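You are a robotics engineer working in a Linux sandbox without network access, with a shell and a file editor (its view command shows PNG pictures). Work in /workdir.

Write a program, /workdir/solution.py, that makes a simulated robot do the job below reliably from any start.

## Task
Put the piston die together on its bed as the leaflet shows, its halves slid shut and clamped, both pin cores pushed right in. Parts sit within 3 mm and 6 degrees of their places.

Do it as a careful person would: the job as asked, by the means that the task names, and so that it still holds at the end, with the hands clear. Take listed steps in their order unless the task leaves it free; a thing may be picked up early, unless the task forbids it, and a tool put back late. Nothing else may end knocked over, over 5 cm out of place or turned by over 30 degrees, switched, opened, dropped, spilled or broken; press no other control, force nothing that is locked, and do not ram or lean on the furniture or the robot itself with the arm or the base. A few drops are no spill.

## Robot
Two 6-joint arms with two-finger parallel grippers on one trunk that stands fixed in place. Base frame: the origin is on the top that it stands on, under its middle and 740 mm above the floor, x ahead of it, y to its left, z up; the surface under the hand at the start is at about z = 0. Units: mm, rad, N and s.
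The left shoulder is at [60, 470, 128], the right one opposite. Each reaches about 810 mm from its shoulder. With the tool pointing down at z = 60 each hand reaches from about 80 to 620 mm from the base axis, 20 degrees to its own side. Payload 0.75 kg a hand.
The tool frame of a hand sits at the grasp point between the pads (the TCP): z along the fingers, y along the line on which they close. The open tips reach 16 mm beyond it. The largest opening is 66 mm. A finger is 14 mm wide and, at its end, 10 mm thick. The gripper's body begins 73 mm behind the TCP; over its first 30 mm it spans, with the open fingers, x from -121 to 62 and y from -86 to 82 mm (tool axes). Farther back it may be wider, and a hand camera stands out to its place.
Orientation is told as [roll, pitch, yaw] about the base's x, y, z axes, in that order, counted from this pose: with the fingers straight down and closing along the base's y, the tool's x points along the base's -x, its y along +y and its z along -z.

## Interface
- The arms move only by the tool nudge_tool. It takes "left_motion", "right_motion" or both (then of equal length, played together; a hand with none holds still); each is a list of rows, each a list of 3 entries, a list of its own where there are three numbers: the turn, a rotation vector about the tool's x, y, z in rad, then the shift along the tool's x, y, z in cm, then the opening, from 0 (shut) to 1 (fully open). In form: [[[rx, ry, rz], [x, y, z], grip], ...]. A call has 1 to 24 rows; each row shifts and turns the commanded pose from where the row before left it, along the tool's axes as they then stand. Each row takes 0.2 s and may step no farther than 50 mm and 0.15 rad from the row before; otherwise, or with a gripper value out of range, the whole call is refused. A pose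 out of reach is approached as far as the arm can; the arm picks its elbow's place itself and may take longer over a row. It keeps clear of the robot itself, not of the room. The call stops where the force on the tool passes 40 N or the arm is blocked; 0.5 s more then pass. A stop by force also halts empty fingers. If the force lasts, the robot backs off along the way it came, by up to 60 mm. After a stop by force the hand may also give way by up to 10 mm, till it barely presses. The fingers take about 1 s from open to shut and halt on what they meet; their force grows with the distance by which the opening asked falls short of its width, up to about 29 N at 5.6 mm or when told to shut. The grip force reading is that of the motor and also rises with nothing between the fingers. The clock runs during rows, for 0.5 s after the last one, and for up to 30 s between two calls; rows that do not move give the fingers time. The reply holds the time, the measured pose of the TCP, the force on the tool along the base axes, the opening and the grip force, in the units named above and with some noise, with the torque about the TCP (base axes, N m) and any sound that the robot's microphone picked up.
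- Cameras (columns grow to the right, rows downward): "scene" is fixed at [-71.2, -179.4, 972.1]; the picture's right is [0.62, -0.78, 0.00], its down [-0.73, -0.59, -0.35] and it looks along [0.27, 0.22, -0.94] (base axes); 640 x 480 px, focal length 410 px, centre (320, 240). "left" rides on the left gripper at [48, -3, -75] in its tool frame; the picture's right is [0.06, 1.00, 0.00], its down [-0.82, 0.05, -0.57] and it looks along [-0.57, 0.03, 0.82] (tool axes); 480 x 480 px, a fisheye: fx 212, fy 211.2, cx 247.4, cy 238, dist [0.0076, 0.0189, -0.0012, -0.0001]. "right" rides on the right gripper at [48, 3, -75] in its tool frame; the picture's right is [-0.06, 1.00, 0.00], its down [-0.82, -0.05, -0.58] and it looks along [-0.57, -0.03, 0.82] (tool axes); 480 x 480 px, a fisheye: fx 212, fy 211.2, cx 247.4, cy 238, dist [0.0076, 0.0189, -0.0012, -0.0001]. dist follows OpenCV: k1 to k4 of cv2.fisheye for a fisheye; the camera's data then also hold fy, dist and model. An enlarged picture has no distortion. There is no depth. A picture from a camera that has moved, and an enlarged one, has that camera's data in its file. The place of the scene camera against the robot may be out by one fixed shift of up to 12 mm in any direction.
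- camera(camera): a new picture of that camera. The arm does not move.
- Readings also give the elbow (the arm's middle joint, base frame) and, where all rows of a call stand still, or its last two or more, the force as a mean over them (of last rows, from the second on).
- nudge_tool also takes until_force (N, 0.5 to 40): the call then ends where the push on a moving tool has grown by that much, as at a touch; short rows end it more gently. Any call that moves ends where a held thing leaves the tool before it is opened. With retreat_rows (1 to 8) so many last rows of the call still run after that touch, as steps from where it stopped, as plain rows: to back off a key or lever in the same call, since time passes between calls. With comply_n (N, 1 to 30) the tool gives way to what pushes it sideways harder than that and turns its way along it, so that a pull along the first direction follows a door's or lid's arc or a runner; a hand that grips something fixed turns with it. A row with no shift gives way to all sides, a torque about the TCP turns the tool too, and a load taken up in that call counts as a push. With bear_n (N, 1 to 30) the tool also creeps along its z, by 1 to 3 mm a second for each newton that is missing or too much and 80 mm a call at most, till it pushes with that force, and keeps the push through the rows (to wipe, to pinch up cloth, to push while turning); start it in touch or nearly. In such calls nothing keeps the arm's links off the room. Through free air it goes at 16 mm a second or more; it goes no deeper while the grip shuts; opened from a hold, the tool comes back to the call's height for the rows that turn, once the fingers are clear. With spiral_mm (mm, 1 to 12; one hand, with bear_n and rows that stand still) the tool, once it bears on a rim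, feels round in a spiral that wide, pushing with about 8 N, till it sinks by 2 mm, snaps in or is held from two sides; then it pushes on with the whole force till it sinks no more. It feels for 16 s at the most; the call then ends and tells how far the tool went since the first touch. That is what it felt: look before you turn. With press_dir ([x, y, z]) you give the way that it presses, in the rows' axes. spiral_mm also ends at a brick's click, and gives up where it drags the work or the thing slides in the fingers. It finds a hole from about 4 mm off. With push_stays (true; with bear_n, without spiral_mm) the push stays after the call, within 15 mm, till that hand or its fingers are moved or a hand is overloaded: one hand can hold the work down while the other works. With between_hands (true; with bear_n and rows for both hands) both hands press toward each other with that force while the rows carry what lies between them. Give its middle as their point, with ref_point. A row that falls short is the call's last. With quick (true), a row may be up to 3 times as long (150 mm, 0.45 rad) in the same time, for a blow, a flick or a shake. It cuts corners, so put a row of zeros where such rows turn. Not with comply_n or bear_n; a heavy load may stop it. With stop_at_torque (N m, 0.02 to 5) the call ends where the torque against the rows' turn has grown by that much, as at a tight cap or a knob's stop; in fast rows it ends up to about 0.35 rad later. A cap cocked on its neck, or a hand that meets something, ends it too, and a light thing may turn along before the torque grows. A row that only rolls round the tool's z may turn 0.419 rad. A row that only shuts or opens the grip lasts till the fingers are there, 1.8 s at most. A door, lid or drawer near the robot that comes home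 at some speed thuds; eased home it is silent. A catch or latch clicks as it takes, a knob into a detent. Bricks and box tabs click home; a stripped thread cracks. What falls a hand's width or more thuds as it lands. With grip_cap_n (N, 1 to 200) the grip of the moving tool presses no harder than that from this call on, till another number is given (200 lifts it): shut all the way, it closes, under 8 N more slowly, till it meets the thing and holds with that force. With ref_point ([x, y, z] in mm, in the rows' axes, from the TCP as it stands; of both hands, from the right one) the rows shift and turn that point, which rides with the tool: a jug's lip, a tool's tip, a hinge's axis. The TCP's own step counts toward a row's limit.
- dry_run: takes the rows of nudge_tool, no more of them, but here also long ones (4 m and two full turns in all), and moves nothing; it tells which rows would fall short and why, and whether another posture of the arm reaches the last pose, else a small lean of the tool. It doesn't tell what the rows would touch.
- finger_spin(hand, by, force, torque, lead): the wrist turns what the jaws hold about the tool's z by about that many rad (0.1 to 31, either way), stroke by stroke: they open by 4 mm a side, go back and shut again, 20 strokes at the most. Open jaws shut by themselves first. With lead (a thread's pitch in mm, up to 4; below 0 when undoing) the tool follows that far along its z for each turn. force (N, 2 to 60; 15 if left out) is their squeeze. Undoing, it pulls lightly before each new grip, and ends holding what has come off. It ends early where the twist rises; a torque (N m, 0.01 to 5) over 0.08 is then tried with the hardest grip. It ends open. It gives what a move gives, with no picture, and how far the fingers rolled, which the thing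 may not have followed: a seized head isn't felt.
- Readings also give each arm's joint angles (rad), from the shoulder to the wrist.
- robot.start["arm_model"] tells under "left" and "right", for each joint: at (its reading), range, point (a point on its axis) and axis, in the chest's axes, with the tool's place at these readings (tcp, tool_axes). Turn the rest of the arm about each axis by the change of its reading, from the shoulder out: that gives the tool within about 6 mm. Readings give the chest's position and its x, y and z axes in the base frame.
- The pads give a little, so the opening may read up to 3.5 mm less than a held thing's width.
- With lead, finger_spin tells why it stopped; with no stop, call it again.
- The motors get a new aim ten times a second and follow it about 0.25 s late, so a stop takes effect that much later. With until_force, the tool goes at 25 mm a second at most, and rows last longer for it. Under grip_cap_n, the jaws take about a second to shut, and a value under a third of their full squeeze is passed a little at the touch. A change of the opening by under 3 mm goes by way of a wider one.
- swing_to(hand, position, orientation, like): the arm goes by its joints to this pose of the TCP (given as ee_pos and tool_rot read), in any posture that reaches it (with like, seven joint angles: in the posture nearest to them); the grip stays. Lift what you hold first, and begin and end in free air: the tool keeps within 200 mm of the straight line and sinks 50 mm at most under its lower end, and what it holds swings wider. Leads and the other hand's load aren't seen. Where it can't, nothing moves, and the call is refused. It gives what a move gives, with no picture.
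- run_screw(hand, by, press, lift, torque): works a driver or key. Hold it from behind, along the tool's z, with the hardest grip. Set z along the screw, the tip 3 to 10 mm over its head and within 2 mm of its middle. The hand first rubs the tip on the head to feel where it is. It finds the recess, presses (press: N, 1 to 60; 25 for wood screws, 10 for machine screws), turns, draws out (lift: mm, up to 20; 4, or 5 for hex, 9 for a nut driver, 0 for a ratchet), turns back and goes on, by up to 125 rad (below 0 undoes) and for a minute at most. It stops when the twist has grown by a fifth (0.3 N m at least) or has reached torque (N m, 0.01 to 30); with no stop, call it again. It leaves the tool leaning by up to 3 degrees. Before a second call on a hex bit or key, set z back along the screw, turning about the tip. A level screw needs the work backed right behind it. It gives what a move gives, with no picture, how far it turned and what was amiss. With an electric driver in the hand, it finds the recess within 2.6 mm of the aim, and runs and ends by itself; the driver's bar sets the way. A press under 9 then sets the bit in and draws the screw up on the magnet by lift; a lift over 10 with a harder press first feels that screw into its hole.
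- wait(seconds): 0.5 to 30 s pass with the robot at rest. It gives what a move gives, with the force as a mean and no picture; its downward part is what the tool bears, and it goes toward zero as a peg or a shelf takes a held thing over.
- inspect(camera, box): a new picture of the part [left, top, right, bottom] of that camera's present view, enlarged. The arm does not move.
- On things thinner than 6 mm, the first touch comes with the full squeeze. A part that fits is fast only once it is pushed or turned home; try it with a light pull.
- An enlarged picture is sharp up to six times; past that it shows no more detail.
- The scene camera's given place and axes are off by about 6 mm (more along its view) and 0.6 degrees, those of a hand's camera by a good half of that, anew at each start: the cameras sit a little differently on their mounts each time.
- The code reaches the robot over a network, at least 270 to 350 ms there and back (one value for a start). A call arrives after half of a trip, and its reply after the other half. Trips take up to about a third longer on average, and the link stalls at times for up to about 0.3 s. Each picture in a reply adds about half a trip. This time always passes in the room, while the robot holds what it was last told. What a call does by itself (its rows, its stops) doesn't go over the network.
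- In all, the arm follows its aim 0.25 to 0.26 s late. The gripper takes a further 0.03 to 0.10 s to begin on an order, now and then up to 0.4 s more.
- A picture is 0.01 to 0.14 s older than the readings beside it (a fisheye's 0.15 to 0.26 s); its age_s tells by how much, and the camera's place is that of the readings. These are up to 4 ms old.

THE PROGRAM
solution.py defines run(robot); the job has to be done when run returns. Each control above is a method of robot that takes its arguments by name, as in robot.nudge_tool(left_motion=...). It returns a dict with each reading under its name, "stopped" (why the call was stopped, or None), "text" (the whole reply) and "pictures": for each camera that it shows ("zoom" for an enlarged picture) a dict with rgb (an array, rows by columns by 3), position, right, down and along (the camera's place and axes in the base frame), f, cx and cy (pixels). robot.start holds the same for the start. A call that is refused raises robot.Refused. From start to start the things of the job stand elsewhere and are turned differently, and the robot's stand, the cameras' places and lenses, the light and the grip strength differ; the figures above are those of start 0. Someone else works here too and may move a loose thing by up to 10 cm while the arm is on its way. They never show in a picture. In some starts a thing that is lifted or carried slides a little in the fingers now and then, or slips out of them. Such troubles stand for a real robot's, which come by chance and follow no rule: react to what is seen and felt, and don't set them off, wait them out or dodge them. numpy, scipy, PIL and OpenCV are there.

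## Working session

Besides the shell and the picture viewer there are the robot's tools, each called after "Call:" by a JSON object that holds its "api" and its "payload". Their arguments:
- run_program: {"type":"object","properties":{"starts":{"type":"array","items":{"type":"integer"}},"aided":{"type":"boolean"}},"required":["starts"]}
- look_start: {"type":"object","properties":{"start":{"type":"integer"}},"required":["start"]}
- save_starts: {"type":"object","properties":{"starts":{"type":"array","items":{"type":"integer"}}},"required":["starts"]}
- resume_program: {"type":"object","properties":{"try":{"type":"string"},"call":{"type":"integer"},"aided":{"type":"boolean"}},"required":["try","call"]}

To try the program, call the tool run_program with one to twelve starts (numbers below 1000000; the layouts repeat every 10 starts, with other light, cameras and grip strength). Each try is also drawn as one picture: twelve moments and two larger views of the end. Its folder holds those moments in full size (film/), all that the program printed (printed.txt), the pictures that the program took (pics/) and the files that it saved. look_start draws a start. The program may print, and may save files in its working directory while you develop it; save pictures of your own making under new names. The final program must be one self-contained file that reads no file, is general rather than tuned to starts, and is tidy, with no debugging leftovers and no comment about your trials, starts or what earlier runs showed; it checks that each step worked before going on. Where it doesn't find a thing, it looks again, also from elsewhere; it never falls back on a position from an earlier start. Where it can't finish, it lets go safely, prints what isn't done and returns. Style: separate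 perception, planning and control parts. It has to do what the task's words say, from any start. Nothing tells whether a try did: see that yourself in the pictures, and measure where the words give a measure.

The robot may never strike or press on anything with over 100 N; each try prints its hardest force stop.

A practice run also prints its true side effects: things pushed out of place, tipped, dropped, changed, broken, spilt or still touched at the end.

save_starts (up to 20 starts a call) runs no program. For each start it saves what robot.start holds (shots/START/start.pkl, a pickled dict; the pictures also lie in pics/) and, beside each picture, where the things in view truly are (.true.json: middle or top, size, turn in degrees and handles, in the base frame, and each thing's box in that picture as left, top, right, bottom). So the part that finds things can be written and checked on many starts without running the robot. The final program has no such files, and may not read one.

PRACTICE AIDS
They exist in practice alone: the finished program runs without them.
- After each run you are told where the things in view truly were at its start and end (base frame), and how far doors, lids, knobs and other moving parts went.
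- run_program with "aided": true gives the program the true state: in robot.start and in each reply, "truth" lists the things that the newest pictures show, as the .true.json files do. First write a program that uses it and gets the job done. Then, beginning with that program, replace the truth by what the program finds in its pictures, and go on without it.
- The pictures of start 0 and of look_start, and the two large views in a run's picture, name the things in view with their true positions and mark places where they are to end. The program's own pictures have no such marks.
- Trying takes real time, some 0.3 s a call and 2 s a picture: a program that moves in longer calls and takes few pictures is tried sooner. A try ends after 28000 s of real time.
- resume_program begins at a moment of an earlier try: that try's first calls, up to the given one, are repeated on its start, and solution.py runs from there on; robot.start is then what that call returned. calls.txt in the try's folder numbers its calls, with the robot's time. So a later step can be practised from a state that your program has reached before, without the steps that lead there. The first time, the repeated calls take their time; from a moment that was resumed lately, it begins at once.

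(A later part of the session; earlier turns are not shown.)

Call:
{"api": "run_program", "payload": {"starts": [70,71,72,73,74,75,77,78,79]}}

```text
start 70: the program ran to its end; ended at 495 s after 119 calls; force stops 0; side effects: none; picture: runs/035_start70/film.png
truly, at the start (base frame, mm): side core middle [275.0, 421.0, 28.0], turned 90.0 degrees; side core middle [275.0, 319.0, 28.0], turned -90.0 degrees; wedge core middle [275.0, 370.0, 28.0], turned -90.0 degrees; left die half middle [235.0, 186.0, 24.0], turned -103.0 degrees; die clamp middle [69.0, 140.0, 17.0], turned -73.0 degrees; pin core middle [170.0, 336.0, 15.0], turned 0.0 degrees; dowel middle [206.0, -335.0, 19.0], turned -90.0 degrees; right die half middle [268.0, -101.0, 24.0], turned -106.0 degrees; die clamp middle [108.0, 283.0, 17.0], turned -94.0 degrees; pin core middle [170.0, -236.0, 15.0], turned 180.0 degrees; dowel middle [254.0, -335.0, 19.0], turned -90.0 degrees; ring insert middle [32.0, 334.0, 5.0], turned -81.0 degrees; crown die middle [368.0, -226.0, 12.0], turned -96.0 degrees; feeder sleeve middle [9.0, -105.0, 18.0], turned -66.0 degrees; foam filter middle [8.0, -162.0, 9.0], turned -98.0 degrees; pouring cup middle [41.0, -274.0, 20.0], turned -121.0 degrees
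truly, at the end (base frame, mm): side core middle [275.0, 421.0, 28.0], turned 90.0 degrees; side core middle [275.0, 319.0, 28.0], turned -90.0 degrees; wedge core middle [275.0, 370.0, 28.0], turned -90.0 degrees; left die half middle [246.0, 273.0, 24.0], turned 85.0 degrees; die clamp middle [69.0, 140.0, 17.0], turned -73.0 degrees; pin core middle [170.0, 336.0, 15.0], turned 0.0 degrees; dowel middle [206.0, -335.0, 19.0], turned -90.0 degrees; right die half middle [179.0, -147.0, 19.0], turned 18.0 degrees; die clamp middle [108.0, 283.0, 17.0], turned -94.0 degrees; pin core middle [170.0, -236.0, 15.0], turned 180.0 degrees; dowel middle [254.0, -335.0, 19.0], turned -90.0 degrees; ring insert middle [32.0, 334.0, 5.0], turned -81.0 degrees; crown die middle [368.0, -226.0, 12.0], turned -96.0 degrees; feeder sleeve middle [9.0, -105.0, 18.0], turned -66.0 degrees; foam filter middle [8.0, -162.0, 9.0], turned -98.0 degrees; pouring cup middle [41.0, -274.0, 20.0], turned -121.0 degrees
3d:FAIL270 4d:FAIL171

start 71: the program ran to its end; ended at 534 s after 207 calls; force stops 0; side effects: none; picture: runs/035_start71/film.png
truly, at the start (base frame, mm): side core middle [275.0, 371.0, 28.0], turned 90.0 degrees; side core middle [275.0, 269.0, 28.0], turned -90.0 degrees; wedge core middle [275.0, 320.0, 28.0], turned -90.0 degrees; left die half middle [304.0, 185.0, 24.0], turned -96.0 degrees; die clamp middle [52.0, 81.0, 17.0], turned -101.0 degrees; pin core middle [170.0, 286.0, 15.0], turned 0.0 degrees; dowel middle [206.0, -385.0, 19.0], turned -90.0 degrees; right die half middle [333.0, -164.0, 24.0], turned -102.0 degrees; die clamp middle [-8.0, 141.0, 17.0], turned -90.0 degrees; pin core middle [170.0, -286.0,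 15.0], turned 180.0 degrees; dowel middle [254.0, -385.0, 19.0], turned -90.0 degrees; ring insert middle [103.0, 224.0, 5.0], turned -122.0 degrees; crown die middle [355.0, -307.0, 12.0], turned -54.0 degrees; feeder sleeve middle [26.0, -114.0, 18.0], turned -111.0 degrees; foam filter middle [130.0, -162.0, 9.0], turned -69.0 degrees; pouring cup middle [14.0, -309.0, 20.0], turned -88.0 degrees
truly, at the end (base frame, mm): side core middle [242.0, 190.0, 23.0], turned 90.0 degrees; side core middle [210.0, -12.0, 35.0], turned -90.0 degrees; wedge core middle [210.0, 0.0, 35.0], turned -90.0 degrees; left die half middle [360.0, 157.0, 24.0], turned -95.0 degrees; die clamp middle [52.0, 81.0, 17.0], turned -101.0 degrees; pin core middle [170.0, 286.0, 15.0], turned 0.0 degrees; dowel middle [206.0, -385.0, 19.0], turned -90.0 degrees; right die half middle [333.0, -164.0, 24.0], turned -102.0 degrees; die clamp middle [-8.0, 141.0, 17.0], turned -90.0 degrees; pin core middle [170.0, -286.0, 15.0], turned 180.0 degrees; dowel middle [254.0, -385.0, 19.0], turned -90.0 degrees; ring insert middle [103.0, 224.0, 5.0], turned -122.0 degrees; crown die middle [355.0, -307.0, 12.0], turned -54.0 degrees; feeder sleeve middle [26.0, -114.0, 18.0], turned -111.0 degrees; foam filter middle [130.0, -162.0, 9.0], turned -69.0 degrees; pouring cup middle [14.0, -309.0, 20.0], turned -88.0 degrees
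0d:ok151 1d:FAIL133 2d:ok198

start 72: the program ran to its end; ended at 959 s after 317 calls; force stops 0; side effects: none; picture: runs/035_start72/film.png
truly, at the start (base frame, mm): side core middle [275.0, 421.0, 28.0], turned 90.0 degrees; side core middle [275.0, 319.0, 28.0], turned -90.0 degrees; wedge core middle [275.0, 370.0, 28.0], turned -90.0 degrees; left die half middle [237.0, 210.0, 24.0], turned -60.0 degrees; die clamp middle [85.0, 176.0, 17.0], turned -121.0 degrees; pin core middle [170.0, 336.0, 15.0], turned 0.0 degrees; dowel middle [206.0, -335.0, 19.0], turned -90.0 degrees; right die half middle [295.0, -109.0, 24.0], turned -82.0 degrees; die clamp middle [132.0, 187.0, 17.0], turned -113.0 degrees; pin core middle [170.0, -236.0, 15.0], turned 180.0 degrees; dowel middle [254.0, -335.0, 19.0], turned -90.0 degrees; ring insert middle [27.0, 300.0, 5.0], turned -85.0 degrees; crown die middle [336.0, -219.0, 12.0], turned -74.0 degrees; feeder sleeve middle [37.0, -109.0, 18.0], turned -129.0 degrees; foam filter middle [1.0, -161.0, 9.0], turned -112.0 degrees; pouring cup middle [0.0, -291.0, 20.0], turned -122.0 degrees
truly, at the end (base frame, mm): side core middle [210.0, 51.0, 50.0], turned -107.0 degrees; side core middle [210.0, 38.0, 35.0], turned -90.0 degrees; wedge core middle [227.0, 164.0, 19.0], turned 104.0 degrees; left die half middle [236.0, 211.0, 24.0], turned -60.0 degrees; die clamp middle [85.0, 176.0, 17.0], turned -121.0 degrees; pin core middle [170.0, 336.0, 15.0], turned 0.0 degrees; dowel middle [206.0, -335.0, 19.0], turned -90.0 degrees; right die half middle [295.0, -109.0, 24.0], turned -82.0 degrees; die clamp middle [132.0, 187.0, 17.0], turned -113.0 degrees; pin core middle [170.0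, -236.0, 15.0], turned 180.0 degrees; dowel middle [254.0, -335.0, 19.0], turned -90.0 degrees; ring insert middle [27.0, 300.0, 5.0], turned -85.0 degrees; crown die middle [336.0, -219.0, 12.0], turned -74.0 degrees; feeder sleeve middle [37.0, -109.0, 18.0], turned -129.0 degrees; foam filter middle [1.0, -161.0, 9.0], turned -112.0 degrees; pouring cup middle [0.0, -291.0, 20.0], turned -122.0 degrees
0d:ok122 1d:FAIL378 2d:FAIL406

start 73: the program ran to its end; ended at 438 s after 118 calls; force stops 0; side effects: none; picture: runs/035_start73/film.png
truly, at the start (base frame, mm): side core middle [275.0, 421.0, 28.0], turned 90.0 degrees; side core middle [275.0, 319.0, 28.0], turned -90.0 degrees; wedge core middle [275.0, 370.0, 28.0], turned -90.0 degrees; left die half middle [300.0, 192.0, 24.0], turned -117.0 degrees; die clamp middle [183.0, 204.0, 17.0], turned -98.0 degrees; pin core middle [170.0, 336.0, 15.0], turned 0.0 degrees; dowel middle [206.0, -335.0, 19.0], turned -90.0 degrees; right die half middle [219.0, -113.0, 24.0], turned -57.0 degrees; die clamp middle [1.0, 219.0, 17.0], turned -116.0 degrees; pin core middle [170.0, -236.0, 15.0], turned 180.0 degrees; dowel middle [254.0, -335.0, 19.0], turned -90.0 degrees; ring insert middle [121.0, 260.0, 5.0], turned -54.0 degrees; crown die middle [340.0, -249.0, 12.0], turned -66.0 degrees; feeder sleeve middle [49.0, -140.0, 18.0], turned -63.0 degrees; foam filter middle [99.0, -180.0, 9.0], turned -80.0 degrees; pouring cup middle [92.0, -257.0, 20.0], turned -66.0 degrees
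truly, at the end (base frame, mm): side core middle [275.0, 421.0, 28.0], turned 90.0 degrees; side core middle [275.0, 319.0, 28.0], turned -90.0 degrees; wedge core middle [275.0, 370.0, 28.0], turned -90.0 degrees; left die half middle [197.0, 72.0, 46.0], turned -90.0 degrees; die clamp middle [183.0, 204.0, 17.0], turned -98.0 degrees; pin core middle [170.0, 336.0, 15.0], turned 0.0 degrees; dowel middle [206.0, -335.0, 19.0], turned -90.0 degrees; right die half middle [270.0, -187.0, 24.0], turned 127.0 degrees; die clamp middle [1.0, 219.0, 17.0], turned -116.0 degrees; pin core middle [170.0, -236.0, 15.0], turned 180.0 degrees; dowel middle [254.0, -335.0, 19.0], turned -90.0 degrees; ring insert middle [121.0, 260.0, 5.0], turned -54.0 degrees; crown die middle [340.0, -249.0, 12.0], turned -66.0 degrees; feeder sleeve middle [49.0, -140.0, 18.0], turned -63.0 degrees; foam filter middle [99.0, -180.0, 9.0], turned -80.0 degrees; pouring cup middle [92.0, -257.0, 20.0], turned -66.0 degrees
3d:ok114 4d:FAIL259

start 74: the program ran to its end; ended at 643 s after 140 calls; force stops 0; side effects: none; picture: runs/035_start74/film.png
truly, at the start (base frame, mm): side core middle [275.0, 421.0, 28.0], turned 90.0 degrees; side core middle [275.0, 319.0, 28.0], turned -90.0 degrees; wedge core middle [275.0, 370.0, 28.0], turned -90.0 degrees; left die half middle [184.0, 198.0, 24.0], turned -86.0 degrees; die clamp middle [132.0, 258.0, 17.0], turned -57.0 degrees; pin core middle [170.0, 336.0, 15.0], turned 0.0 degrees; dowel middle [206.0, -335.0, 19.0], turned -90.0 degrees; right die half middle [240.0, -150.0, 24.0], turned -82.0 degrees; die clamp middle [71.0, 179.0, 17.0], turned -84.0 degrees; pin core middle [170.0, -236.0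, 15.0], turned 180.0 degrees; dowel middle [254.0, -335.0, 19.0], turned -90.0 degrees; ring insert middle [45.0, 342.0, 5.0], turned -74.0 degrees; crown die middle [346.0, -245.0, 12.0], turned -113.0 degrees; feeder sleeve middle [78.0, -85.0, 18.0], turned -119.0 degrees; foam filter middle [64.0, -156.0, 9.0], turned -86.0 degrees; pouring cup middle [17.0, -271.0, 20.0], turned -117.0 degrees
truly, at the end (base frame, mm): side core middle [275.0, 421.0, 28.0], turned 90.0 degrees; side core middle [275.0, 319.0, 28.0], turned -90.0 degrees; wedge core middle [275.0, 370.0, 28.0], turned -90.0 degrees; left die half middle [179.0, 286.0, 23.0], turned 71.0 degrees; die clamp middle [119.0, 286.0, 17.0], turned -68.0 degrees; pin core middle [170.0, 346.0, 15.0], turned -176.0 degrees; dowel middle [206.0, -335.0, 19.0], turned -90.0 degrees; right die half middle [231.0, -191.0, 26.0], turned 89.0 degrees; die clamp middle [71.0, 179.0, 17.0], turned -84.0 degrees; pin core middle [169.0, -250.0, 15.0], turned -1.0 degrees; dowel middle [254.0, -335.0, 19.0], turned -90.0 degrees; ring insert middle [45.0, 342.0, 5.0], turned -74.0 degrees; crown die middle [346.0, -245.0, 12.0], turned -113.0 degrees; feeder sleeve middle [78.0, -85.0, 18.0], turned -119.0 degrees; foam filter middle [64.0, -156.0, 9.0], turned -86.0 degrees; pouring cup middle [17.0, -271.0, 20.0], turned -117.0 degrees
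3d:FAIL273 4d:FAIL305

start 75: the program ran to its end; ended at 872 s after 322 calls; force stops 0; side effects: none; picture: runs/035_start75/film.png
truly, at the start (base frame, mm): side core middle [275.0, 371.0, 28.0], turned 90.0 degrees; side core middle [275.0, 269.0, 28.0], turned -90.0 degrees; wedge core middle [275.0, 320.0, 28.0], turned -90.0 degrees; left die half middle [334.0, 167.0, 24.0], turned -106.0 degrees; die clamp middle [123.0, 200.0, 17.0], turned -56.0 degrees; pin core middle [170.0, 286.0, 15.0], turned 0.0 degrees; dowel middle [206.0, -385.0, 19.0], turned -90.0 degrees; right die half middle [205.0, -201.0, 24.0], turned -97.0 degrees; die clamp middle [129.0, 146.0, 17.0], turned -63.0 degrees; pin core middle [170.0, -286.0, 15.0], turned 180.0 degrees; dowel middle [254.0, -385.0, 19.0], turned -90.0 degrees; ring insert middle [20.0, 279.0, 5.0], turned -76.0 degrees; crown die middle [340.0, -246.0, 12.0], turned -91.0 degrees; feeder sleeve middle [45.0, -88.0, 18.0], turned -59.0 degrees; foam filter middle [37.0, -261.0, 9.0], turned -91.0 degrees; pouring cup middle [95.0, -292.0, 20.0], turned -86.0 degrees
truly, at the end (base frame, mm): side core middle [217.0, -72.0, 28.0], turned 153.0 degrees; side core middle [210.0, -12.0, 35.0], turned -90.0 degrees; wedge core middle [210.0, 0.0, 35.0], turned -90.0 degrees; left die half middle [394.0, 155.0, 24.0], turned -105.0 degrees; die clamp middle [123.0, 200.0, 17.0], turned -56.0 degrees; pin core middle [169.0, 286.0, 15.0], turned 175.0 degrees; dowel middle [206.0, -385.0, 19.0], turned -90.0 degrees; right die half middle [205.0, -201.0, 24.0], turned -97.0 degrees; die clamp middle [129.0, 146.0, 17.0], turned -63.0 degrees; pin core middle [170.0, -286.0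, 15.0], turned 180.0 degrees; dowel middle [254.0, -385.0, 19.0], turned -90.0 degrees; ring insert middle [20.0, 279.0, 5.0], turned -76.0 degrees; crown die middle [340.0, -246.0, 12.0], turned -91.0 degrees; feeder sleeve middle [45.0, -88.0, 18.0], turned -59.0 degrees; foam filter middle [37.0, -261.0, 9.0], turned -91.0 degrees; pouring cup middle [95.0, -292.0, 20.0], turned -86.0 degrees
0d:ok122 1d:FAIL598 2d:ok100

start 77: the program ran to its end; ended at 721 s after 286 calls; force stops 0; side effects: none; picture: runs/035_start77/film.png
truly, at the start (base frame, mm): side core middle [275.0, 321.0, 28.0], turned 90.0 degrees; side core middle [275.0, 219.0, 28.0], turned -90.0 degrees; wedge core middle [275.0, 270.0, 28.0], turned -90.0 degrees; left die half middle [324.0, 134.0, 24.0], turned -102.0 degrees; die clamp middle [34.0, 119.0, 17.0], turned -114.0 degrees; pin core middle [170.0, 236.0, 15.0], turned 0.0 degrees; dowel middle [206.0, -435.0, 19.0], turned -90.0 degrees; right die half middle [338.0, -133.0, 24.0], turned -129.0 degrees; die clamp middle [142.0, 152.0, 17.0], turned -88.0 degrees; pin core middle [170.0, -336.0, 15.0], turned 180.0 degrees; dowel middle [254.0, -435.0, 19.0], turned -90.0 degrees; ring insert middle [44.0, 246.0, 5.0], turned -100.0 degrees; crown die middle [358.0, -320.0, 12.0], turned -61.0 degrees; feeder sleeve middle [-13.0, -93.0, 18.0], turned -66.0 degrees; foam filter middle [140.0, -176.0, 9.0], turned -122.0 degrees; pouring cup middle [12.0, -313.0, 20.0], turned -96.0 degrees
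truly, at the end (base frame, mm): side core middle [210.0, -38.0, 35.0], turned 91.0 degrees; side core middle [210.0, -62.0, 35.0], turned -90.0 degrees; wedge core middle [210.0, -50.0, 35.0], turned 91.0 degrees; left die half middle [325.0, 138.0, 24.0], turned -92.0 degrees; die clamp middle [34.0, 119.0, 17.0], turned -114.0 degrees; pin core middle [170.0, 236.0, 15.0], turned 0.0 degrees; dowel middle [206.0, -435.0, 19.0], turned -90.0 degrees; right die half middle [338.0, -133.0, 24.0], turned -129.0 degrees; die clamp middle [142.0, 152.0, 17.0], turned -88.0 degrees; pin core middle [170.0, -336.0, 15.0], turned 180.0 degrees; dowel middle [254.0, -435.0, 19.0], turned -90.0 degrees; ring insert middle [44.0, 246.0, 5.0], turned -100.0 degrees; crown die middle [358.0, -320.0, 12.0], turned -61.0 degrees; feeder sleeve middle [-13.0, -93.0, 18.0], turned -66.0 degrees; foam filter middle [140.0, -176.0, 9.0], turned -122.0 degrees; pouring cup middle [12.0, -313.0, 20.0], turned -96.0 degrees
0d:ok144 1d:ok292 2d:ok231

start 78: the program ran to its end; ended at 650 s after 137 calls; force stops 0; side effects: none; picture: runs/035_start78/film.png
truly, at the start (base frame, mm): side core middle [275.0, 321.0, 28.0], turned 90.0 degrees; side core middle [275.0, 219.0, 28.0], turned -90.0 degrees; wedge core middle [275.0, 270.0, 28.0], turned -90.0 degrees; left die half middle [294.0, 112.0, 24.0], turned -114.0 degrees; die clamp middle [153.0, 97.0, 17.0], turned -103.0 degrees; pin core middle [170.0, 236.0, 15.0], turned 0.0 degrees; dowel middle [206.0, -435.0, 19.0], turned -90.0 degrees; right die half middle [307.0, -226.0, 24.0], turned -85.0 degrees; die clamp middle [66.0, 196.0, 17.0], turned -78.0 degrees; pin core middle [170.0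, -336.0, 15.0], turned 180.0 degrees; dowel middle [254.0, -435.0, 19.0], turned -90.0 degrees; ring insert middle [54.0, 287.0, 5.0], turned -64.0 degrees; crown die middle [268.0, -312.0, 12.0], turned -89.0 degrees; feeder sleeve middle [116.0, -161.0, 18.0], turned -113.0 degrees; foam filter middle [-1.0, -204.0, 9.0], turned -109.0 degrees; pouring cup middle [159.0, -253.0, 20.0], turned -99.0 degrees
truly, at the end (base frame, mm): side core middle [275.0, 321.0, 28.0], turned 90.0 degrees; side core middle [275.0, 219.0, 28.0], turned -90.0 degrees; wedge core middle [275.0, 270.0, 28.0], turned -90.0 degrees; left die half middle [293.0, 150.0, 24.0], turned 93.0 degrees; die clamp middle [153.0, 97.0, 17.0], turned -103.0 degrees; pin core middle [170.0, 236.0, 15.0], turned 0.0 degrees; dowel middle [206.0, -435.0, 19.0], turned -90.0 degrees; right die half middle [282.0, -260.0, 27.0], turned 76.0 degrees; die clamp middle [66.0, 196.0, 17.0], turned -78.0 degrees; pin core middle [170.0, -336.0, 15.0], turned 180.0 degrees; dowel middle [254.0, -435.0, 19.0], turned -90.0 degrees; ring insert middle [54.0, 287.0, 5.0], turned -64.0 degrees; crown die middle [268.0, -313.0, 12.0], turned -89.0 degrees; feeder sleeve middle [116.0, -161.0, 18.0], turned -113.0 degrees; foam filter middle [-1.0, -204.0, 9.0], turned -109.0 degrees; pouring cup middle [159.0, -253.0, 20.0], turned -99.0 degrees
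3d:FAIL276 4d:FAIL308

start 79: the program ran to its end; ended at 381 s after 106 calls; force stops 0; side effects: none; picture: runs/035_start79/film.png
truly, at the start (base frame, mm): side core middle [275.0, 371.0, 28.0], turned 90.0 degrees; side core middle [275.0, 269.0, 28.0], turned -90.0 degrees; wedge core middle [275.0, 320.0, 28.0], turned -90.0 degrees; left die half middle [181.0, 186.0, 24.0], turned -81.0 degrees; die clamp middle [11.0, 130.0, 17.0], turned -71.0 degrees; pin core middle [170.0, 286.0, 15.0], turned 0.0 degrees; dowel middle [206.0, -385.0, 19.0], turned -90.0 degrees; right die half middle [211.0, -169.0, 24.0], turned -81.0 degrees; die clamp middle [89.0, 276.0, 17.0], turned -67.0 degrees; pin core middle [170.0, -286.0, 15.0], turned 180.0 degrees; dowel middle [254.0, -385.0, 19.0], turned -90.0 degrees; ring insert middle [14.0, 276.0, 5.0], turned -119.0 degrees; crown die middle [316.0, -291.0, 12.0], turned -115.0 degrees; feeder sleeve middle [70.0, -37.0, 18.0], turned -101.0 degrees; foam filter middle [75.0, -228.0, 9.0], turned -90.0 degrees; pouring cup middle [11.0, -238.0, 20.0], turned -77.0 degrees
truly, at the end (base frame, mm): side core middle [275.0, 371.0, 28.0], turned 90.0 degrees; side core middle [275.0, 269.0, 28.0], turned -90.0 degrees; left die half middle [161.0, 239.0, 19.0], turned 175.0 degrees; die clamp middle [11.0, 130.0, 17.0], turned -71.0 degrees; pin core middle [169.0, 298.0, 15.0], turned 174.0 degrees; dowel middle [206.0, -385.0, 19.0], turned -90.0 degrees; right die half middle [211.0, -227.0, 20.0], turned 63.0 degrees; die clamp middle [87.0, 282.0, 17.0], turned -71.0 degrees; pin core middle [170.0, -288.0, 15.0], turned 0.0 degrees; dowel middle [254.0, -385.0, 19.0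], turned -90.0 degrees; ring insert middle [14.0, 276.0, 5.0], turned -119.0 degrees; crown die middle [316.0, -291.0, 12.0], turned -115.0 degrees; feeder sleeve middle [70.0, -37.0, 18.0], turned -101.0 degrees; foam filter middle [75.0, -228.0, 9.0], turned -90.0 degrees; pouring cup middle [11.0, -238.0, 20.0], turned -77.0 degrees; leaflet middle [504.0, 91.0, 133.0], turned -97.0 degrees
3d:FAIL173 4d:FAIL156
```

```bash
cd /workdir; ls; cat build.sh; cat dev/opts.py; wc -l src/*.py; ls runs | tail -5
```

```text
build.sh
dev
pics
runs
shots
solution.py
src
start0
tmp
#!/bin/bash
# build.sh [dev files...] : concatenates src into solution.py, then any dev tail
cd /workdir; : > solution.py
for f in src/*.py; do cat $f >> solution.py; printf '\n\n' >> solution.py; done
for f in "$@"; do cat $f >> solution.py; done
python - <<'P'
s=open('/workdir/solution.py').read().rstrip()+'\n'; open('/workdir/solution.py','w').write(s); compile(s,'solution.py','exec')
P
import random as _r
DROPS=_r.SystemRandom().choice([(0,1,2),(0,1,2),(3,4)]); SKIP=[n for n in range(16) if n not in DROPS]; GO_ON=True; ATTEMPTS=5; SEARCHES=1
   247 src/10_geometry.py
   195 src/20_models.py
   122 src/25_kin.py
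   297 src/30_vision.py
   264 src/35_find.py
   218 src/40_eye.py
   333 src/45_plan.py
   170 src/50_control.py
   331 src/60_skills.py
   248 src/70_job.py
  2425 total
035_start74
035_start75
035_start77
035_start78
035_start79
```

```bash
cd /workdir; cat src/10_geometry.py src/20_models.py src/25_kin.py
```

```text
import contextlib
import copy
import itertools
import math

import cv2
import numpy as np
from scipy.spatial.distance import cdist
from scipy.spatial.transform import Rotation


# =============================================================================================
# Geometry
# =============================================================================================

def turn(vector):
    return Rotation.from_rotvec(vector).as_matrix()


def turn_vector(matrix):
    return Rotation.from_matrix(matrix).as_rotvec()


def about_x(degrees):
    return turn([math.radians(degrees), 0.0, 0.0])


def about_y(degrees):
    return turn([0.0, math.radians(degrees), 0.0])


def about_z(degrees):
    return turn([0.0, 0.0, math.radians(degrees)])


def lever(arm):
    """How a step (shift, turn) of a body moves its point that lies so far from its origin."""
    return np.block([[np.eye(3), np.cross(arm, np.eye(3))], [np.zeros((3, 3)), np.eye(3)]])


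def unit(vector):
    return vector / (np.linalg.norm(vector, axis=-1, keepdims=True) + 1e-12)


def pointed(R, direction, share=1.0):
    """The axes R, turned by a share of the shortest way that lays their z along a direction."""
    axis = np.cross(R[:, 2], direction)
    return turn(share * unit(axis) * math.atan2(np.linalg.norm(axis), R[:, 2] @ direction)) @ R


def square(matrix):
    """The turn nearest to a matrix of rounded axes."""
    left, _, right = np.linalg.svd(matrix)
    return left @ right


def wrap(degrees, period=360.0):
    return (degrees + period / 2) % period - period / 2


class Pose:
    """A rigid placement: turn R, then shift t (mm)."""

    def __init__(self, t=(0, 0, 0), R=None):
        self.t = np.array(t, float)
        self.R = np.eye(3) if R is None else np.array(R, float)

    def __matmul__(self, other):
        return Pose(self.R @ other.t + self.t, self.R @ other.R)

    def __call__(self, points):
        return np.asarray(points, float) @ self.R.T + self.t

    @property
    def inverse(self):
        return Pose(-self.R.T @ self.t, self.R.T)

    @property
    def yaw(self):
        return math.degrees(math.atan2(self.R[1, 0] - self.R[0, 1], self.R[0, 0] + self.R[1, 1]))

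    @property
    def tilt(self):
        return math.degrees(math.acos(np.clip(self.R[2, 2], -1, 1)))

    def shifted(self, by):
        return Pose(self.t + by, self.R)

    def stepped(self, step):
        """Shifted by step[:3] and turned about its own origin by step[3:], in the parent's axes."""
        return Pose(self.t + step[:3], turn(step[3:]) @ self.R)

    def minus(self, other):
        """The step that leads from the other pose to this one."""
        return np.r_[self.t - other.t, turn_vector(self.R @ other.R.T)]

    def toward(self, other, share):
        return self.stepped(other.minus(self) * share)


UP = np.array([0.0, 0.0, 1.0])
MIRROR = Pose(R=np.diag([1.0, -1.0, 1.0]))


def placed(x=0.0, y=0.0, z=0.0, yaw=0.0):
    return Pose([x, y, z], about_z(yaw))


class Mesh:
    """A solid's flat faces. A face is (loops, material); its first loop runs anticlockwise seen
    from outside, and further loops are holes and run the other way."""

    def __init__(self, faces):
        index, points, fans, starts, normals, offsets, sides = {}, [], [], [], [], [], {}
        self.materials = np.array([material for _, material in faces])
        for number, (loops, _) in enumerate(faces):
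            outer = np.asarray(loops[0], float)
            normal = unit(np.cross(outer - outer[0], np.roll(outer, -1, 0) - outer[0]).sum(0))
            normals.append(normal)
            offsets.append(normal @ outer.mean(0))
            starts.append(len(fans))
            for loop in loops:
                ids = []
                for point in loop:
                    ids.append(index.setdefault(tuple(np.round(point, 4) + 0.0), len(points)))
                    if ids[-1] == len(points):
                        points.append(point)
                fans += [(ids[0], a, b) for a, b in zip(ids[1:], ids[2:])]
                for a, b in zip(ids, ids[1:] + ids[:1]):
                    sides.setdefault((min(a, b), max(a, b)), []).append(number)
        self.points = np.array(points, float)
        self.fans = np.array(fans)
        self.fan_face = np.repeat(np.arange(len(faces)), np.diff(starts + [len(fans)]))
        self.normals, self.offsets = np.array(normals), np.array(offsets)
        pairs = [(key, owners[i:i + 2]) for key, owners in sides.items()
                 for i in range(0, len(owners) - 1, 2)]
        self.edges = np.array([key for key, _ in pairs])
        self.edge_faces = np.array([owners for _, owners in pairs])
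        bend = (self.normals[self.edge_faces[:, 0]] * self.normals[self.edge_faces[:, 1]]).sum(1)
        self.sharp = bend < math.cos(math.radians(32))
        self.low, self.high = self.points.min(0), self.points.max(0)
        self.centre = (self.low + self.high) / 2
        self.radius = np.linalg.norm(self.points - self.centre, axis=1).max()

    def cast(self, eye, rays):
        """Distance to the first face along each unit ray from the eye, and that face's number."""
        depth, face = np.full(len(rays), np.inf), np.zeros(len(rays), int)
        away = self.centre - eye
        along = rays @ away
        near = np.flatnonzero(away @ away - along * np.abs(along) < self.radius ** 2
                              if away @ away > self.radius ** 2 else np.ones(len(rays), bool))
        height = self.normals @ eye - self.offsets
        keep = height[self.fan_face] > 1e-6
        if not len(near) or not keep.any():
            return depth, face
        a, b, c = (self.points[self.fans[keep, k]] - eye for k in range(3))
        walls = np.stack([np.cross(a, b), np.cross(b, c), np.cross(c, a)])
        sign = np.sign((walls[0] * c).sum(1))
        walls = (walls * sign[:, None]).astype(np.float32)
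        faces, first = np.unique(self.fan_face[keep], return_index=True)
        for chunk in np.array_split(near, len(near) // 2000 + 1):
            d = rays[chunk].astype(np.float32).T
            inside = (walls[0] @ d >= 0) & (walls[1] @ d >= 0) & (walls[2] @ d >= 0)
            hit = np.add.reduceat(inside * sign[:, None].astype(np.int8), first, axis=0) != 0
            which, ray = np.nonzero(hit)
            slope = (self.normals[faces[which]] * rays[chunk[ray]]).sum(1)
            distance = height[faces[which]] / np.maximum(-slope, 1e-9)
            order = np.argsort(-distance)
            depth[chunk[ray[order]]] = distance[order]
            face[chunk[ray[order]]] = faces[which[order]]
        return depth, face

    def surface(self, spacing):
        """Points all over the outside, about so far apart, and the material at each."""
        points, materials = [], []
        for axis in range(3):
            across = [k for k in range(3) if k != axis]
            steps = [np.arange(self.low[k] - 2.7, self.high[k] + 3, spacing) for k in across]
            targets = np.tile(self.centre, (len(steps[0]) * len(steps[1]), 1))
            targets[:, across] = np.stack(np.meshgrid(*steps), -1).reshape(-1, 2)
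            for side in (-1, 1):
                eye = self.centre + side * 40 * self.radius * np.eye(3)[axis]
                rays = unit(targets - eye)
                depth, face = self.cast(eye, rays)
                met = np.isfinite(depth)
                points.append(eye + rays[met] * depth[met, None])
                materials.append(self.materials[face[met]])
        return np.concatenate(points), np.concatenate(materials)


def rectangle(x0, x1, y0, y1):
    return np.array([[x0, y0], [x1, y0], [x1, y1], [x0, y1]], float)


def oblong(half_x, half_y, x=0.0, y=0.0):
    return rectangle(x - half_x, x + half_x, y - half_y, y + half_y)


def arc(radius, start, end, count, x=0.0, y=0.0):
    angles = np.radians(np.linspace(start, end, count))
    return np.c_[x + radius * np.cos(angles), y + radius * np.sin(angles)]


def circle(radius, x=0.0, y=0.0, count=24):
    return arc(radius, 0, 360, count + 1, x, y)[:-1]


def at_height(outline, z):
    return np.c_[outline, np.full(len(outline), float(z))]


def walls_between(rings, material):
    count = len(rings[0])
    return [([[low[i], low[(i + 1) % count], high[(i + 1) % count], high[i]]], material)
            for low, high in zip(rings, rings[1:]) for i in range(count)]


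def solid(levels, material, holes=()):
    """Faces of a body whose anticlockwise outline passes through the levels (outline, z) from
    the bottom up. Each hole lists its levels from the top down."""
    rings = [at_height(*level) for level in levels]
    faces = walls_between(rings, material)
    top, bottom = [rings[-1]], [rings[0][::-1]]
    for hole in holes:
        inner = [at_height(*level) for level in hole]
        faces += walls_between(inner, material)
        top.append(inner[0][::-1])
        if hole[-1][1] > levels[0][1]:
            faces.append(([inner[-1]], material))
        else:
            bottom.append(inner[-1])
    return faces + [(top, material), (bottom, material)]


def prism(outline, z0, z1, material, holes=()):
    return solid([(outline, z0), (outline, z1)], material, holes)


def turned(profile, material, bore=(), count=24, x=0.0, y=0.0):
    """A body of revolution: (radius, z) of the outside going up and of the bore going down."""
    outside, inside = ([(circle(r, x, y, count), z) for r, z in p] for p in (profile, bore))
    return solid(outside, material, [inside] if inside else [])


def moved(faces, pose):
    order = 1 if np.linalg.det(pose.R) > 0 else -1
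    return [([pose(loop)[::order] for loop in loops], material) for loops, material in faces]
# =============================================================================================
# Models: the shapes of the die's parts, of their racks and of the gripper (mm)
# =============================================================================================

TABLE, DARK, STEEL, BRASS, IRON, CREAM, RUST, RED, BLUE, PINK, CLAY, WHITE, BLACK = range(13)

BED_TOP, DISC_TOP, HALF_HEIGHT = 21.7, 26.7, 47.8
LYING = about_x(-90)


def bolts(xs, ys, low, high):
    return [face for x in xs for y in ys
            for face in turned([(5.0, low), (5.0, high)], STEEL, count=12, x=x, y=y)]


def sockets(apart, top, bottom):
    sizes = (13.05, 5.15), (9.9, 4.35, 0, apart), (9.9, 4.35, 0, -apart)
    return [[(oblong(*size), top), (oblong(*size), bottom)] for size in sizes]


def bed_faces():
    """The origin lies on the table under the die's axis; the halves slide along y."""
    return (prism(rectangle(-115, 90, -98.05, 98.05), 0, 10, DARK)
            + prism(rectangle(-90, 64.05, -98.05, 98.05), 10, BED_TOP, DARK)
            + prism(rectangle(-77.45, -69.65, -96.1, 96.1), BED_TOP, 29.85, BRASS)
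            + prism(rectangle(44, 51.55, -96.1, 96.1), BED_TOP, 29.85, BRASS)
            + prism(circle(23.5, count=28), BED_TOP, DISC_TOP, STEEL,
                    sockets(12.75, DISC_TOP, BED_TOP + 0.5))
            + bolts((-104.1, 79.3), (-87.3, 87.3), 10, 11))


def rack_faces(plate, bolt, block=None, holes=()):
    faces = prism(oblong(*plate), 0, 2.2, DARK) + bolts((-bolt[0], bolt[0]), (-bolt[1], bolt[1]), 2.2, 3.9)
    return faces + (prism(oblong(*block[:2]), 2.2, block[2], DARK, holes) if block else [])


def band(radius, y0, y1, count=4):
    """The outline of a disc's slice between two chords."""
    a0, a1 = np.degrees(np.arcsin([y0 / radius, y1 / radius]))
    return np.r_[arc(radius, a0, a1, count), arc(radius, 180 - a1, 180 - a0, count)]


def tenon(half_x, half_y, y=0.0):
    shaft = oblong(half_x, half_y, 0, y)
    return solid([(oblong(half_x - 1.6, half_y - 1.6, 0, y), -15), (shaft, -12.3), (shaft, 0)], STEEL)


def side_core_faces():
    """The origin lies on the die's axis, level with the shoulder above the tenon."""
    body, top = band(19, 6.25, 17.3, 5), band(16.6, 6.25, 15.5, 5)
    return solid([(body, 0), (body, 27.6), (top, 31.3)], CREAM) + tenon(9.4, 3.9, 12.75)


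def wedge_faces():
    body, top = band(19.1, -5.9, 5.9, 3), band(16.75, -5.9, 5.9, 3)
    return solid([(body, 0), (body, 27.8), (top, 31.2)], RUST) + tenon(12.6, 4.7)


def half_faces():
    """The left half. The origin lies at its foot on the die's axis, with y out of the joint."""
    def outline(bore, sprue):
        return np.r_[[[40, 0], [40, 36.05], [-12, 36.05], [-30.15, 16.9], [-66.2, 16.9], [-66.2, 0]],
                     arc(sprue, 180, 0, 9, -50), arc(bore, 180, 0, 13)]

    dowel_hole = [(circle(5.35, 29, 26, 14), z) for z in (HALF_HEIGHT, 39.0)]
    faces = prism(outline(24.1, 4.9), 0, 38.2, IRON) + solid(
        [(outline(26.65, 12.4), 38.2), (outline(26.65, 12.4), HALF_HEIGHT - 0.8),
         (outline(26.7, 13.7), HALF_HEIGHT)], IRON, [dowel_hole])
    for x0, x1 in ((-88.2, -66.2), (40, 62.2)):
        tab, top = rectangle(x0, x1, 0, 8), rectangle(x0, x1, 0, 6)
        faces += solid([(tab, 26.2), (tab, 44), (top, 45.95)], IRON)
    boss = turned([(11.4, 36.1), (11.4, 44)], IRON, [(8, 44), (8, 37)], 20)
    return faces + moved(boss, Pose([0, 0, 20.3], LYING))


def clamp_faces():
    faces = prism(oblong(7.95, 14.9), 18.8, 32.9, RED)
    foot, leg = rectangle(-7.95, 7.95, 10.6, 14.9), rectangle(-7.95, 7.95, 8.4, 14.9)
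    for yaw in (0, 180):
        faces += moved(solid([(foot, 0), (leg, 3.8), (leg, 18.8)], RED), placed(yaw=yaw))
    return faces


def pin_faces():
    """The origin lies where the shank leaves the head, with z toward the head."""
    return (turned([(4.6, -25.8), (5.7, -24.7), (5.7, 0)], STEEL, count=20)
            + turned([(10.8, 0.3), (10.8, 17), (10, 17.8)], BRASS))


def crown_faces():
    outline = np.r_[arc(31.05, 92, 268, 15), arc(10.3, -92, 0, 6, 29, -26), arc(10.3, 0, 92, 6, 29, 26)]
    holes = [[(circle(6.0, 29, y, 14), z) for z in (9.6, 0)] for y in (-26, 26)]
    return prism(outline, 0, 9.6, BLUE, holes) + turned(
        [(18.9, 9.6), (18.9, 23.7)], BLUE,
        [(14.4, 23.7), (13.7, 22.4), (13.7, 9.8), (8.4, 9.8), (8.4, 9.65)], 28)


def finger_faces(heel=-1.0, length=16.0):
    """In the tool's axes, with y counted from half of the opening."""
    root = np.array([[-24.8, 6.63], [20.3, 6.63], [19.9, 31.8], [-19.9, 31.8]])
    return solid([(root, length - 61), (rectangle(heel, 9.0, -0.3, 0.6), length)], BLACK)


def leaflet_faces():
    """The origin lies at the middle of the card's foot; it leans away along x."""
    return moved(prism(rectangle(0, 2, -210, 210), 0, 304, CREAM), Pose(R=about_y(28)))


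FINGER = Mesh(finger_faces())
KNUCKLE = Mesh(prism(rectangle(-28, 27, 7, 50), -85, -42, BLACK))
PALM = Mesh(prism(rectangle(-121, 8, -86, 86), -103, -71, BLACK))
FINGERTIPS = np.array([3.5, 0.0, 17.7])
PAD = FINGERTIPS - [0.0, 0.0, 2.5]
FULL_GAP = 66.0

SHAPES = {
    "leaflet": leaflet_faces(),
    "bed": bed_faces(),
    "core rack": rack_faces((32.1, 75.25), (24.1, 67.3), (17.85, 75.25, 19.5), sockets(52.1, 19.5, 11)),
    "pin rack": rack_faces((26.3, 32.4), (19.1, 25.1)),
    "dowel rack": rack_faces((52.4, 18.4), (44.2, 10.15), (37.1, 13.2, 13.4)),
    "side core": side_core_faces(),
    "wedge core": wedge_faces(),
    "left half": half_faces(),
    "right half": moved(half_faces(), MIRROR),
    "clamp": clamp_faces(),
    "pin core": pin_faces(),
    "dowel": turned([(3.8, 0), (4.95, 1.2), (4.95, 28.3), (3.9, 29.6)], STEEL, count=20),
    "ring insert": turned([(25.9, 0), (25.9, 9.9)], BLACK, [(21.3, 9.9), (21.3, 0)], 32),
    "foam filter": turned([(11.8, 0), (11.8, 16.7)], PINK),
    "crown die": crown_faces(),
    "pouring cup": turned([(16.1, 0), (16.1, 18), (20.7, 32), (21.2, 39.8)], CLAY,
                          [(17.95, 39.8), (12, 2)], 28),
    "feeder sleeve": turned([(13.05, 0), (13.05, 35.4)], WHITE, [(8, 35.4), (8, 0)], 28),
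}

# What each rack holds, and where.
SEATS = {
    "core rack": [("side core", placed(0, 39.35, 19.7)), ("side core", placed(0, -39.35, 19.7, 180)),
                  ("wedge core", placed(0, 0, 19.7))],
    "pin rack": [("pin core", Pose([0, 4, 14.8], LYING))],
    "dowel rack": [("dowel", placed(-24, 0, 3.8)), ("dowel", placed(24, 0, 3.8))],
}

# Each material's lightness, redness and yellowness against the table's, and how much they vary.
COLOURS = {
    TABLE: ((-0.08, 0.0, 0.0), (0.3, 0.05, 0.07)),
    DARK: ((-0.6, -0.10, -0.32), (0.5, 0.05, 0.07)),
    STEEL: ((0.05, -0.11, -0.28), (0.5, 0.06, 0.08)),
    BRASS: ((-0.1, 0.05, 0.32), (0.6, 0.12, 0.18)),
    IRON: ((-0.6, -0.05, -0.20), (0.6, 0.05, 0.08)),
    CREAM: ((0.15, -0.07, -0.18), (0.45, 0.08, 0.06)),
    RUST: ((-0.4, 0.34, 0.03), (0.5, 0.09, 0.09)),
    RED: ((-0.45, 0.67, -0.15), (0.6, 0.22, 0.14)),
    BLUE: ((-0.6, -0.18, -0.45), (0.7, 0.06, 0.07)),
    PINK: ((0.0, 0.19, -0.22), (0.5, 0.07, 0.08)),
    CLAY: ((-0.65, 0.22, 0.15), (0.7, 0.10, 0.11)),
    WHITE: ((0.15, -0.09, -0.22), (0.4, 0.06, 0.07)),
    BLACK: ((-0.8, -0.06, -0.22), (0.35, 0.05, 0.10)),
}

# How many times a thing repeats itself in a turn about its z (0: it is round).
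REPEATS = {"wedge core": 2, "clamp": 2, "dowel rack": 2, "core rack": 2, "pin core": 0, "dowel": 0,
           "ring insert": 0, "foam filter": 0, "pouring cup": 0, "feeder sleeve": 0}

# The other ways up in which a part may lie, and the parts with like ends.
ON_ITS_SIDE, ON_ITS_HEAD = about_y(90), about_x(180)
TOPPLED = {"side core": [LYING, LYING.T], "wedge core": [LYING], "clamp": [ON_ITS_SIDE, LYING, ON_ITS_HEAD],
           "left half": [LYING @ about_z(-25), LYING], "right half": [LYING.T @ about_z(25), LYING.T],
           "pin core": [ON_ITS_SIDE, ON_ITS_HEAD], "dowel": [ON_ITS_SIDE], "foam filter": [ON_ITS_SIDE],
           "pouring cup": [about_y(81.8), ON_ITS_HEAD], "feeder sleeve": [ON_ITS_SIDE]}
REVERSIBLE = ("dowel", "foam filter", "feeder sleeve")

# A side core that is let go of on its edge rolls over onto its round side.
ROLLS = {"side core": [(LYING.T @ about_z(edge), LYING.T @ about_z(180)) for edge in (-96, 96)]}


class Kind:
    """A sort of thing: its mesh, and points all over it as it looks when it is sought."""

    def __init__(self, name):
        self.name, self.mesh, self.repeats = name, Mesh(SHAPES[name]), REPEATS.get(name, 1)
        self.spacing = max(1.6, self.mesh.radius / 38)
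        self.points, self.materials = self.mesh.surface(self.spacing)
        held = [face for part, seat in SEATS.get(name, []) for face in moved(SHAPES[part], seat)]
        self.whole = Mesh(SHAPES[name] + held) if held else self.mesh
        self.looks = self.whole.surface(self.spacing) if held else (self.points, self.materials)
        self.rests = [np.eye(3)] * (name != "pin core") + TOPPLED.get(name, [])

    def resting(self, R, spot):
        """The pose of the thing, turned by R, with its middle over a spot of some floor."""
        return Pose(spot - np.r_[(R @ self.whole.centre)[:2], (self.whole.points @ R[2]).min()], R)


KINDS = {name: Kind(name) for name in SHAPES}
# =============================================================================================
# Models: the arms
# =============================================================================================

POINTING_DOWN = np.diag([-1.0, 1.0, -1.0])


def read_tool(readings, hand):
    turned_by = Rotation.from_euler("xyz", readings[hand + "_tool_rot"]).as_matrix()
    return Pose(readings[hand + "_ee_pos"], turned_by @ POINTING_DOWN)


def read_camera(data):
    return Pose(data["position"], square(np.array([data["right"], data["down"], data["along"]]).T))


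class Linkage:
    """An arm's six moving joints, in the base frame."""

    def __init__(self, start, hand):
        model = start["arm_model"][hand]
        chest = Pose(start["chest position"], square(np.array(start["chest axes"]).T))
        self.moving = [i for i, (low, high) in enumerate(model["range"]) if high > low]
        self.home, self.range, points, axes = (
            np.array(model[key], float)[self.moving] for key in ("at", "range", "point", "axis"))
        self.points, self.axes = chest(points), unit(axes @ chest.R.T)
        self.tool = chest @ Pose(model["tcp"], square(np.array(model["tool_axes"]).T))

    def forward(self, angles):
        """The tool's pose, and the step it makes for a turn of each joint."""
        R, t, points, axes = np.eye(3), np.zeros(3), [], []
        for point, axis, own in zip(self.points, self.axes,
                                    turn(self.axes * (angles - self.home)[:, None])):
            points.append(R @ point + t)
            axes.append(R @ axis)
            R, t = R @ own, R @ (point - own @ point) + t
        tool = Pose(t, R) @ self.tool
        return tool, np.c_[np.cross(axes, tool.t - points), axes].T

    def inverse(self, pose, near):
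        """The joint angles next to `near` that give the pose, or come nearest to it."""
        angles, weights = np.array(near, float), np.r_[1, 1, 1, 200, 200, 200]
        for _ in range(40):
            tool, jacobian = self.forward(angles)
            miss, jacobian = pose.minus(tool) * weights, jacobian * weights[:, None]
            if np.abs(miss).max() < 0.005:
                break
            step = np.linalg.solve(jacobian.T @ jacobian + 4 * np.eye(6), jacobian.T @ miss)
            angles += step * min(1.0, 0.4 / np.abs(step).max())
        return angles


class Calibration:
    """Where an arm's tool and camera truly are for its readings. A Kalman filter follows the
    offsets of the joints, of the tool and of the base, and a rest that passes as the arm moves."""

    PASSING = np.r_[[0.7] * 3, [0.005] * 3]

    def __init__(self, start, hand):
        self.linkage = Linkage(start, hand)
        self.mount = read_tool(start, hand).inverse @ read_camera(start["pictures"][hand])
        self.fingers, self.anchored = Pose(), False
        self.state = np.zeros(24)
        self.covariance = np.diag(np.r_[0.02, 0.02, 0.02, 0.05, 0.05, 0.06, [4.0] * 3, [0.02] * 3,
                                        8.0, 8.0, 3.0, [0.005] * 3, self.PASSING] ** 2)

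    def _flange(self, angles):
        joints, tool, base, passing = self.state.reshape(4, 6)
        bare, jacobian = self.linkage.forward(angles + joints)
        return (Pose().stepped(base) @ bare @ Pose().stepped(tool)).stepped(passing), jacobian

    def tool(self, angles):
        return self._flange(angles)[0] @ self.fingers

    def angles_for(self, pose, near):
        joints, tool, base, passing = self.state.reshape(4, 6)
        bare = (Pose().stepped(base).inverse @ (pose @ self.fingers.inverse).stepped(-passing)
                @ Pose().stepped(tool).inverse)
        return self.linkage.inverse(bare, near + joints) - joints

    @property
    def base(self):
        return Pose().stepped(self.state[12:18])

    @property
    def camera_in_tool(self):
        return self.fingers.inverse @ self.mount

    def _camera(self, angles):
        flange, jacobian = self._flange(angles)
        camera = flange @ self.mount
        slopes = np.c_[jacobian, np.kron(np.eye(2), flange.R), lever(flange.t), np.eye(6)]
        return camera, lever(camera.t - flange.t) @ slopes

    def camera(self, angles):
        pose, slopes = self._camera(angles)
        placement = Placement(pose)
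        placement.information = np.linalg.inv(slopes @ self.covariance @ slopes.T)
        return placement

    def learn(self, angles, camera):
        """Takes in a camera's placement that was fitted from this filter's own forecast."""
        _, slopes = self._camera(angles)
        forecast = slopes @ self.covariance @ slopes.T
        gain = self.covariance @ slopes.T @ np.linalg.inv(forecast)
        for _ in range(3):
            self.state += gain @ camera.pose.minus(self._camera(angles)[0])
        self.covariance += gain @ (camera.covariance - forecast) @ gain.T

    def loosen_base(self, angles):
        """Allows for the bench's frame being taken from a first sight of the bed."""
        if not self.anchored:
            self.covariance[12:18, 12:18] += np.diag([10.0, 10.0, 0.0, 0.0, 0.0, 0.04]) ** 2
        self.anchored = True
        return self.camera(angles).information

    def travel(self, distance):
        kept = np.r_[np.ones(18), np.full(6, 0.85 * math.exp(-distance / 150))]
        drift = np.r_[np.full(6, 0.001 * distance / 300), np.zeros(12)]
        self.state *= kept
        self.covariance = (self.covariance * np.outer(kept, kept)
                           + np.diag(np.r_[drift ** 2, (1 - kept[18:] ** 2) * self.PASSING ** 2]))
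```

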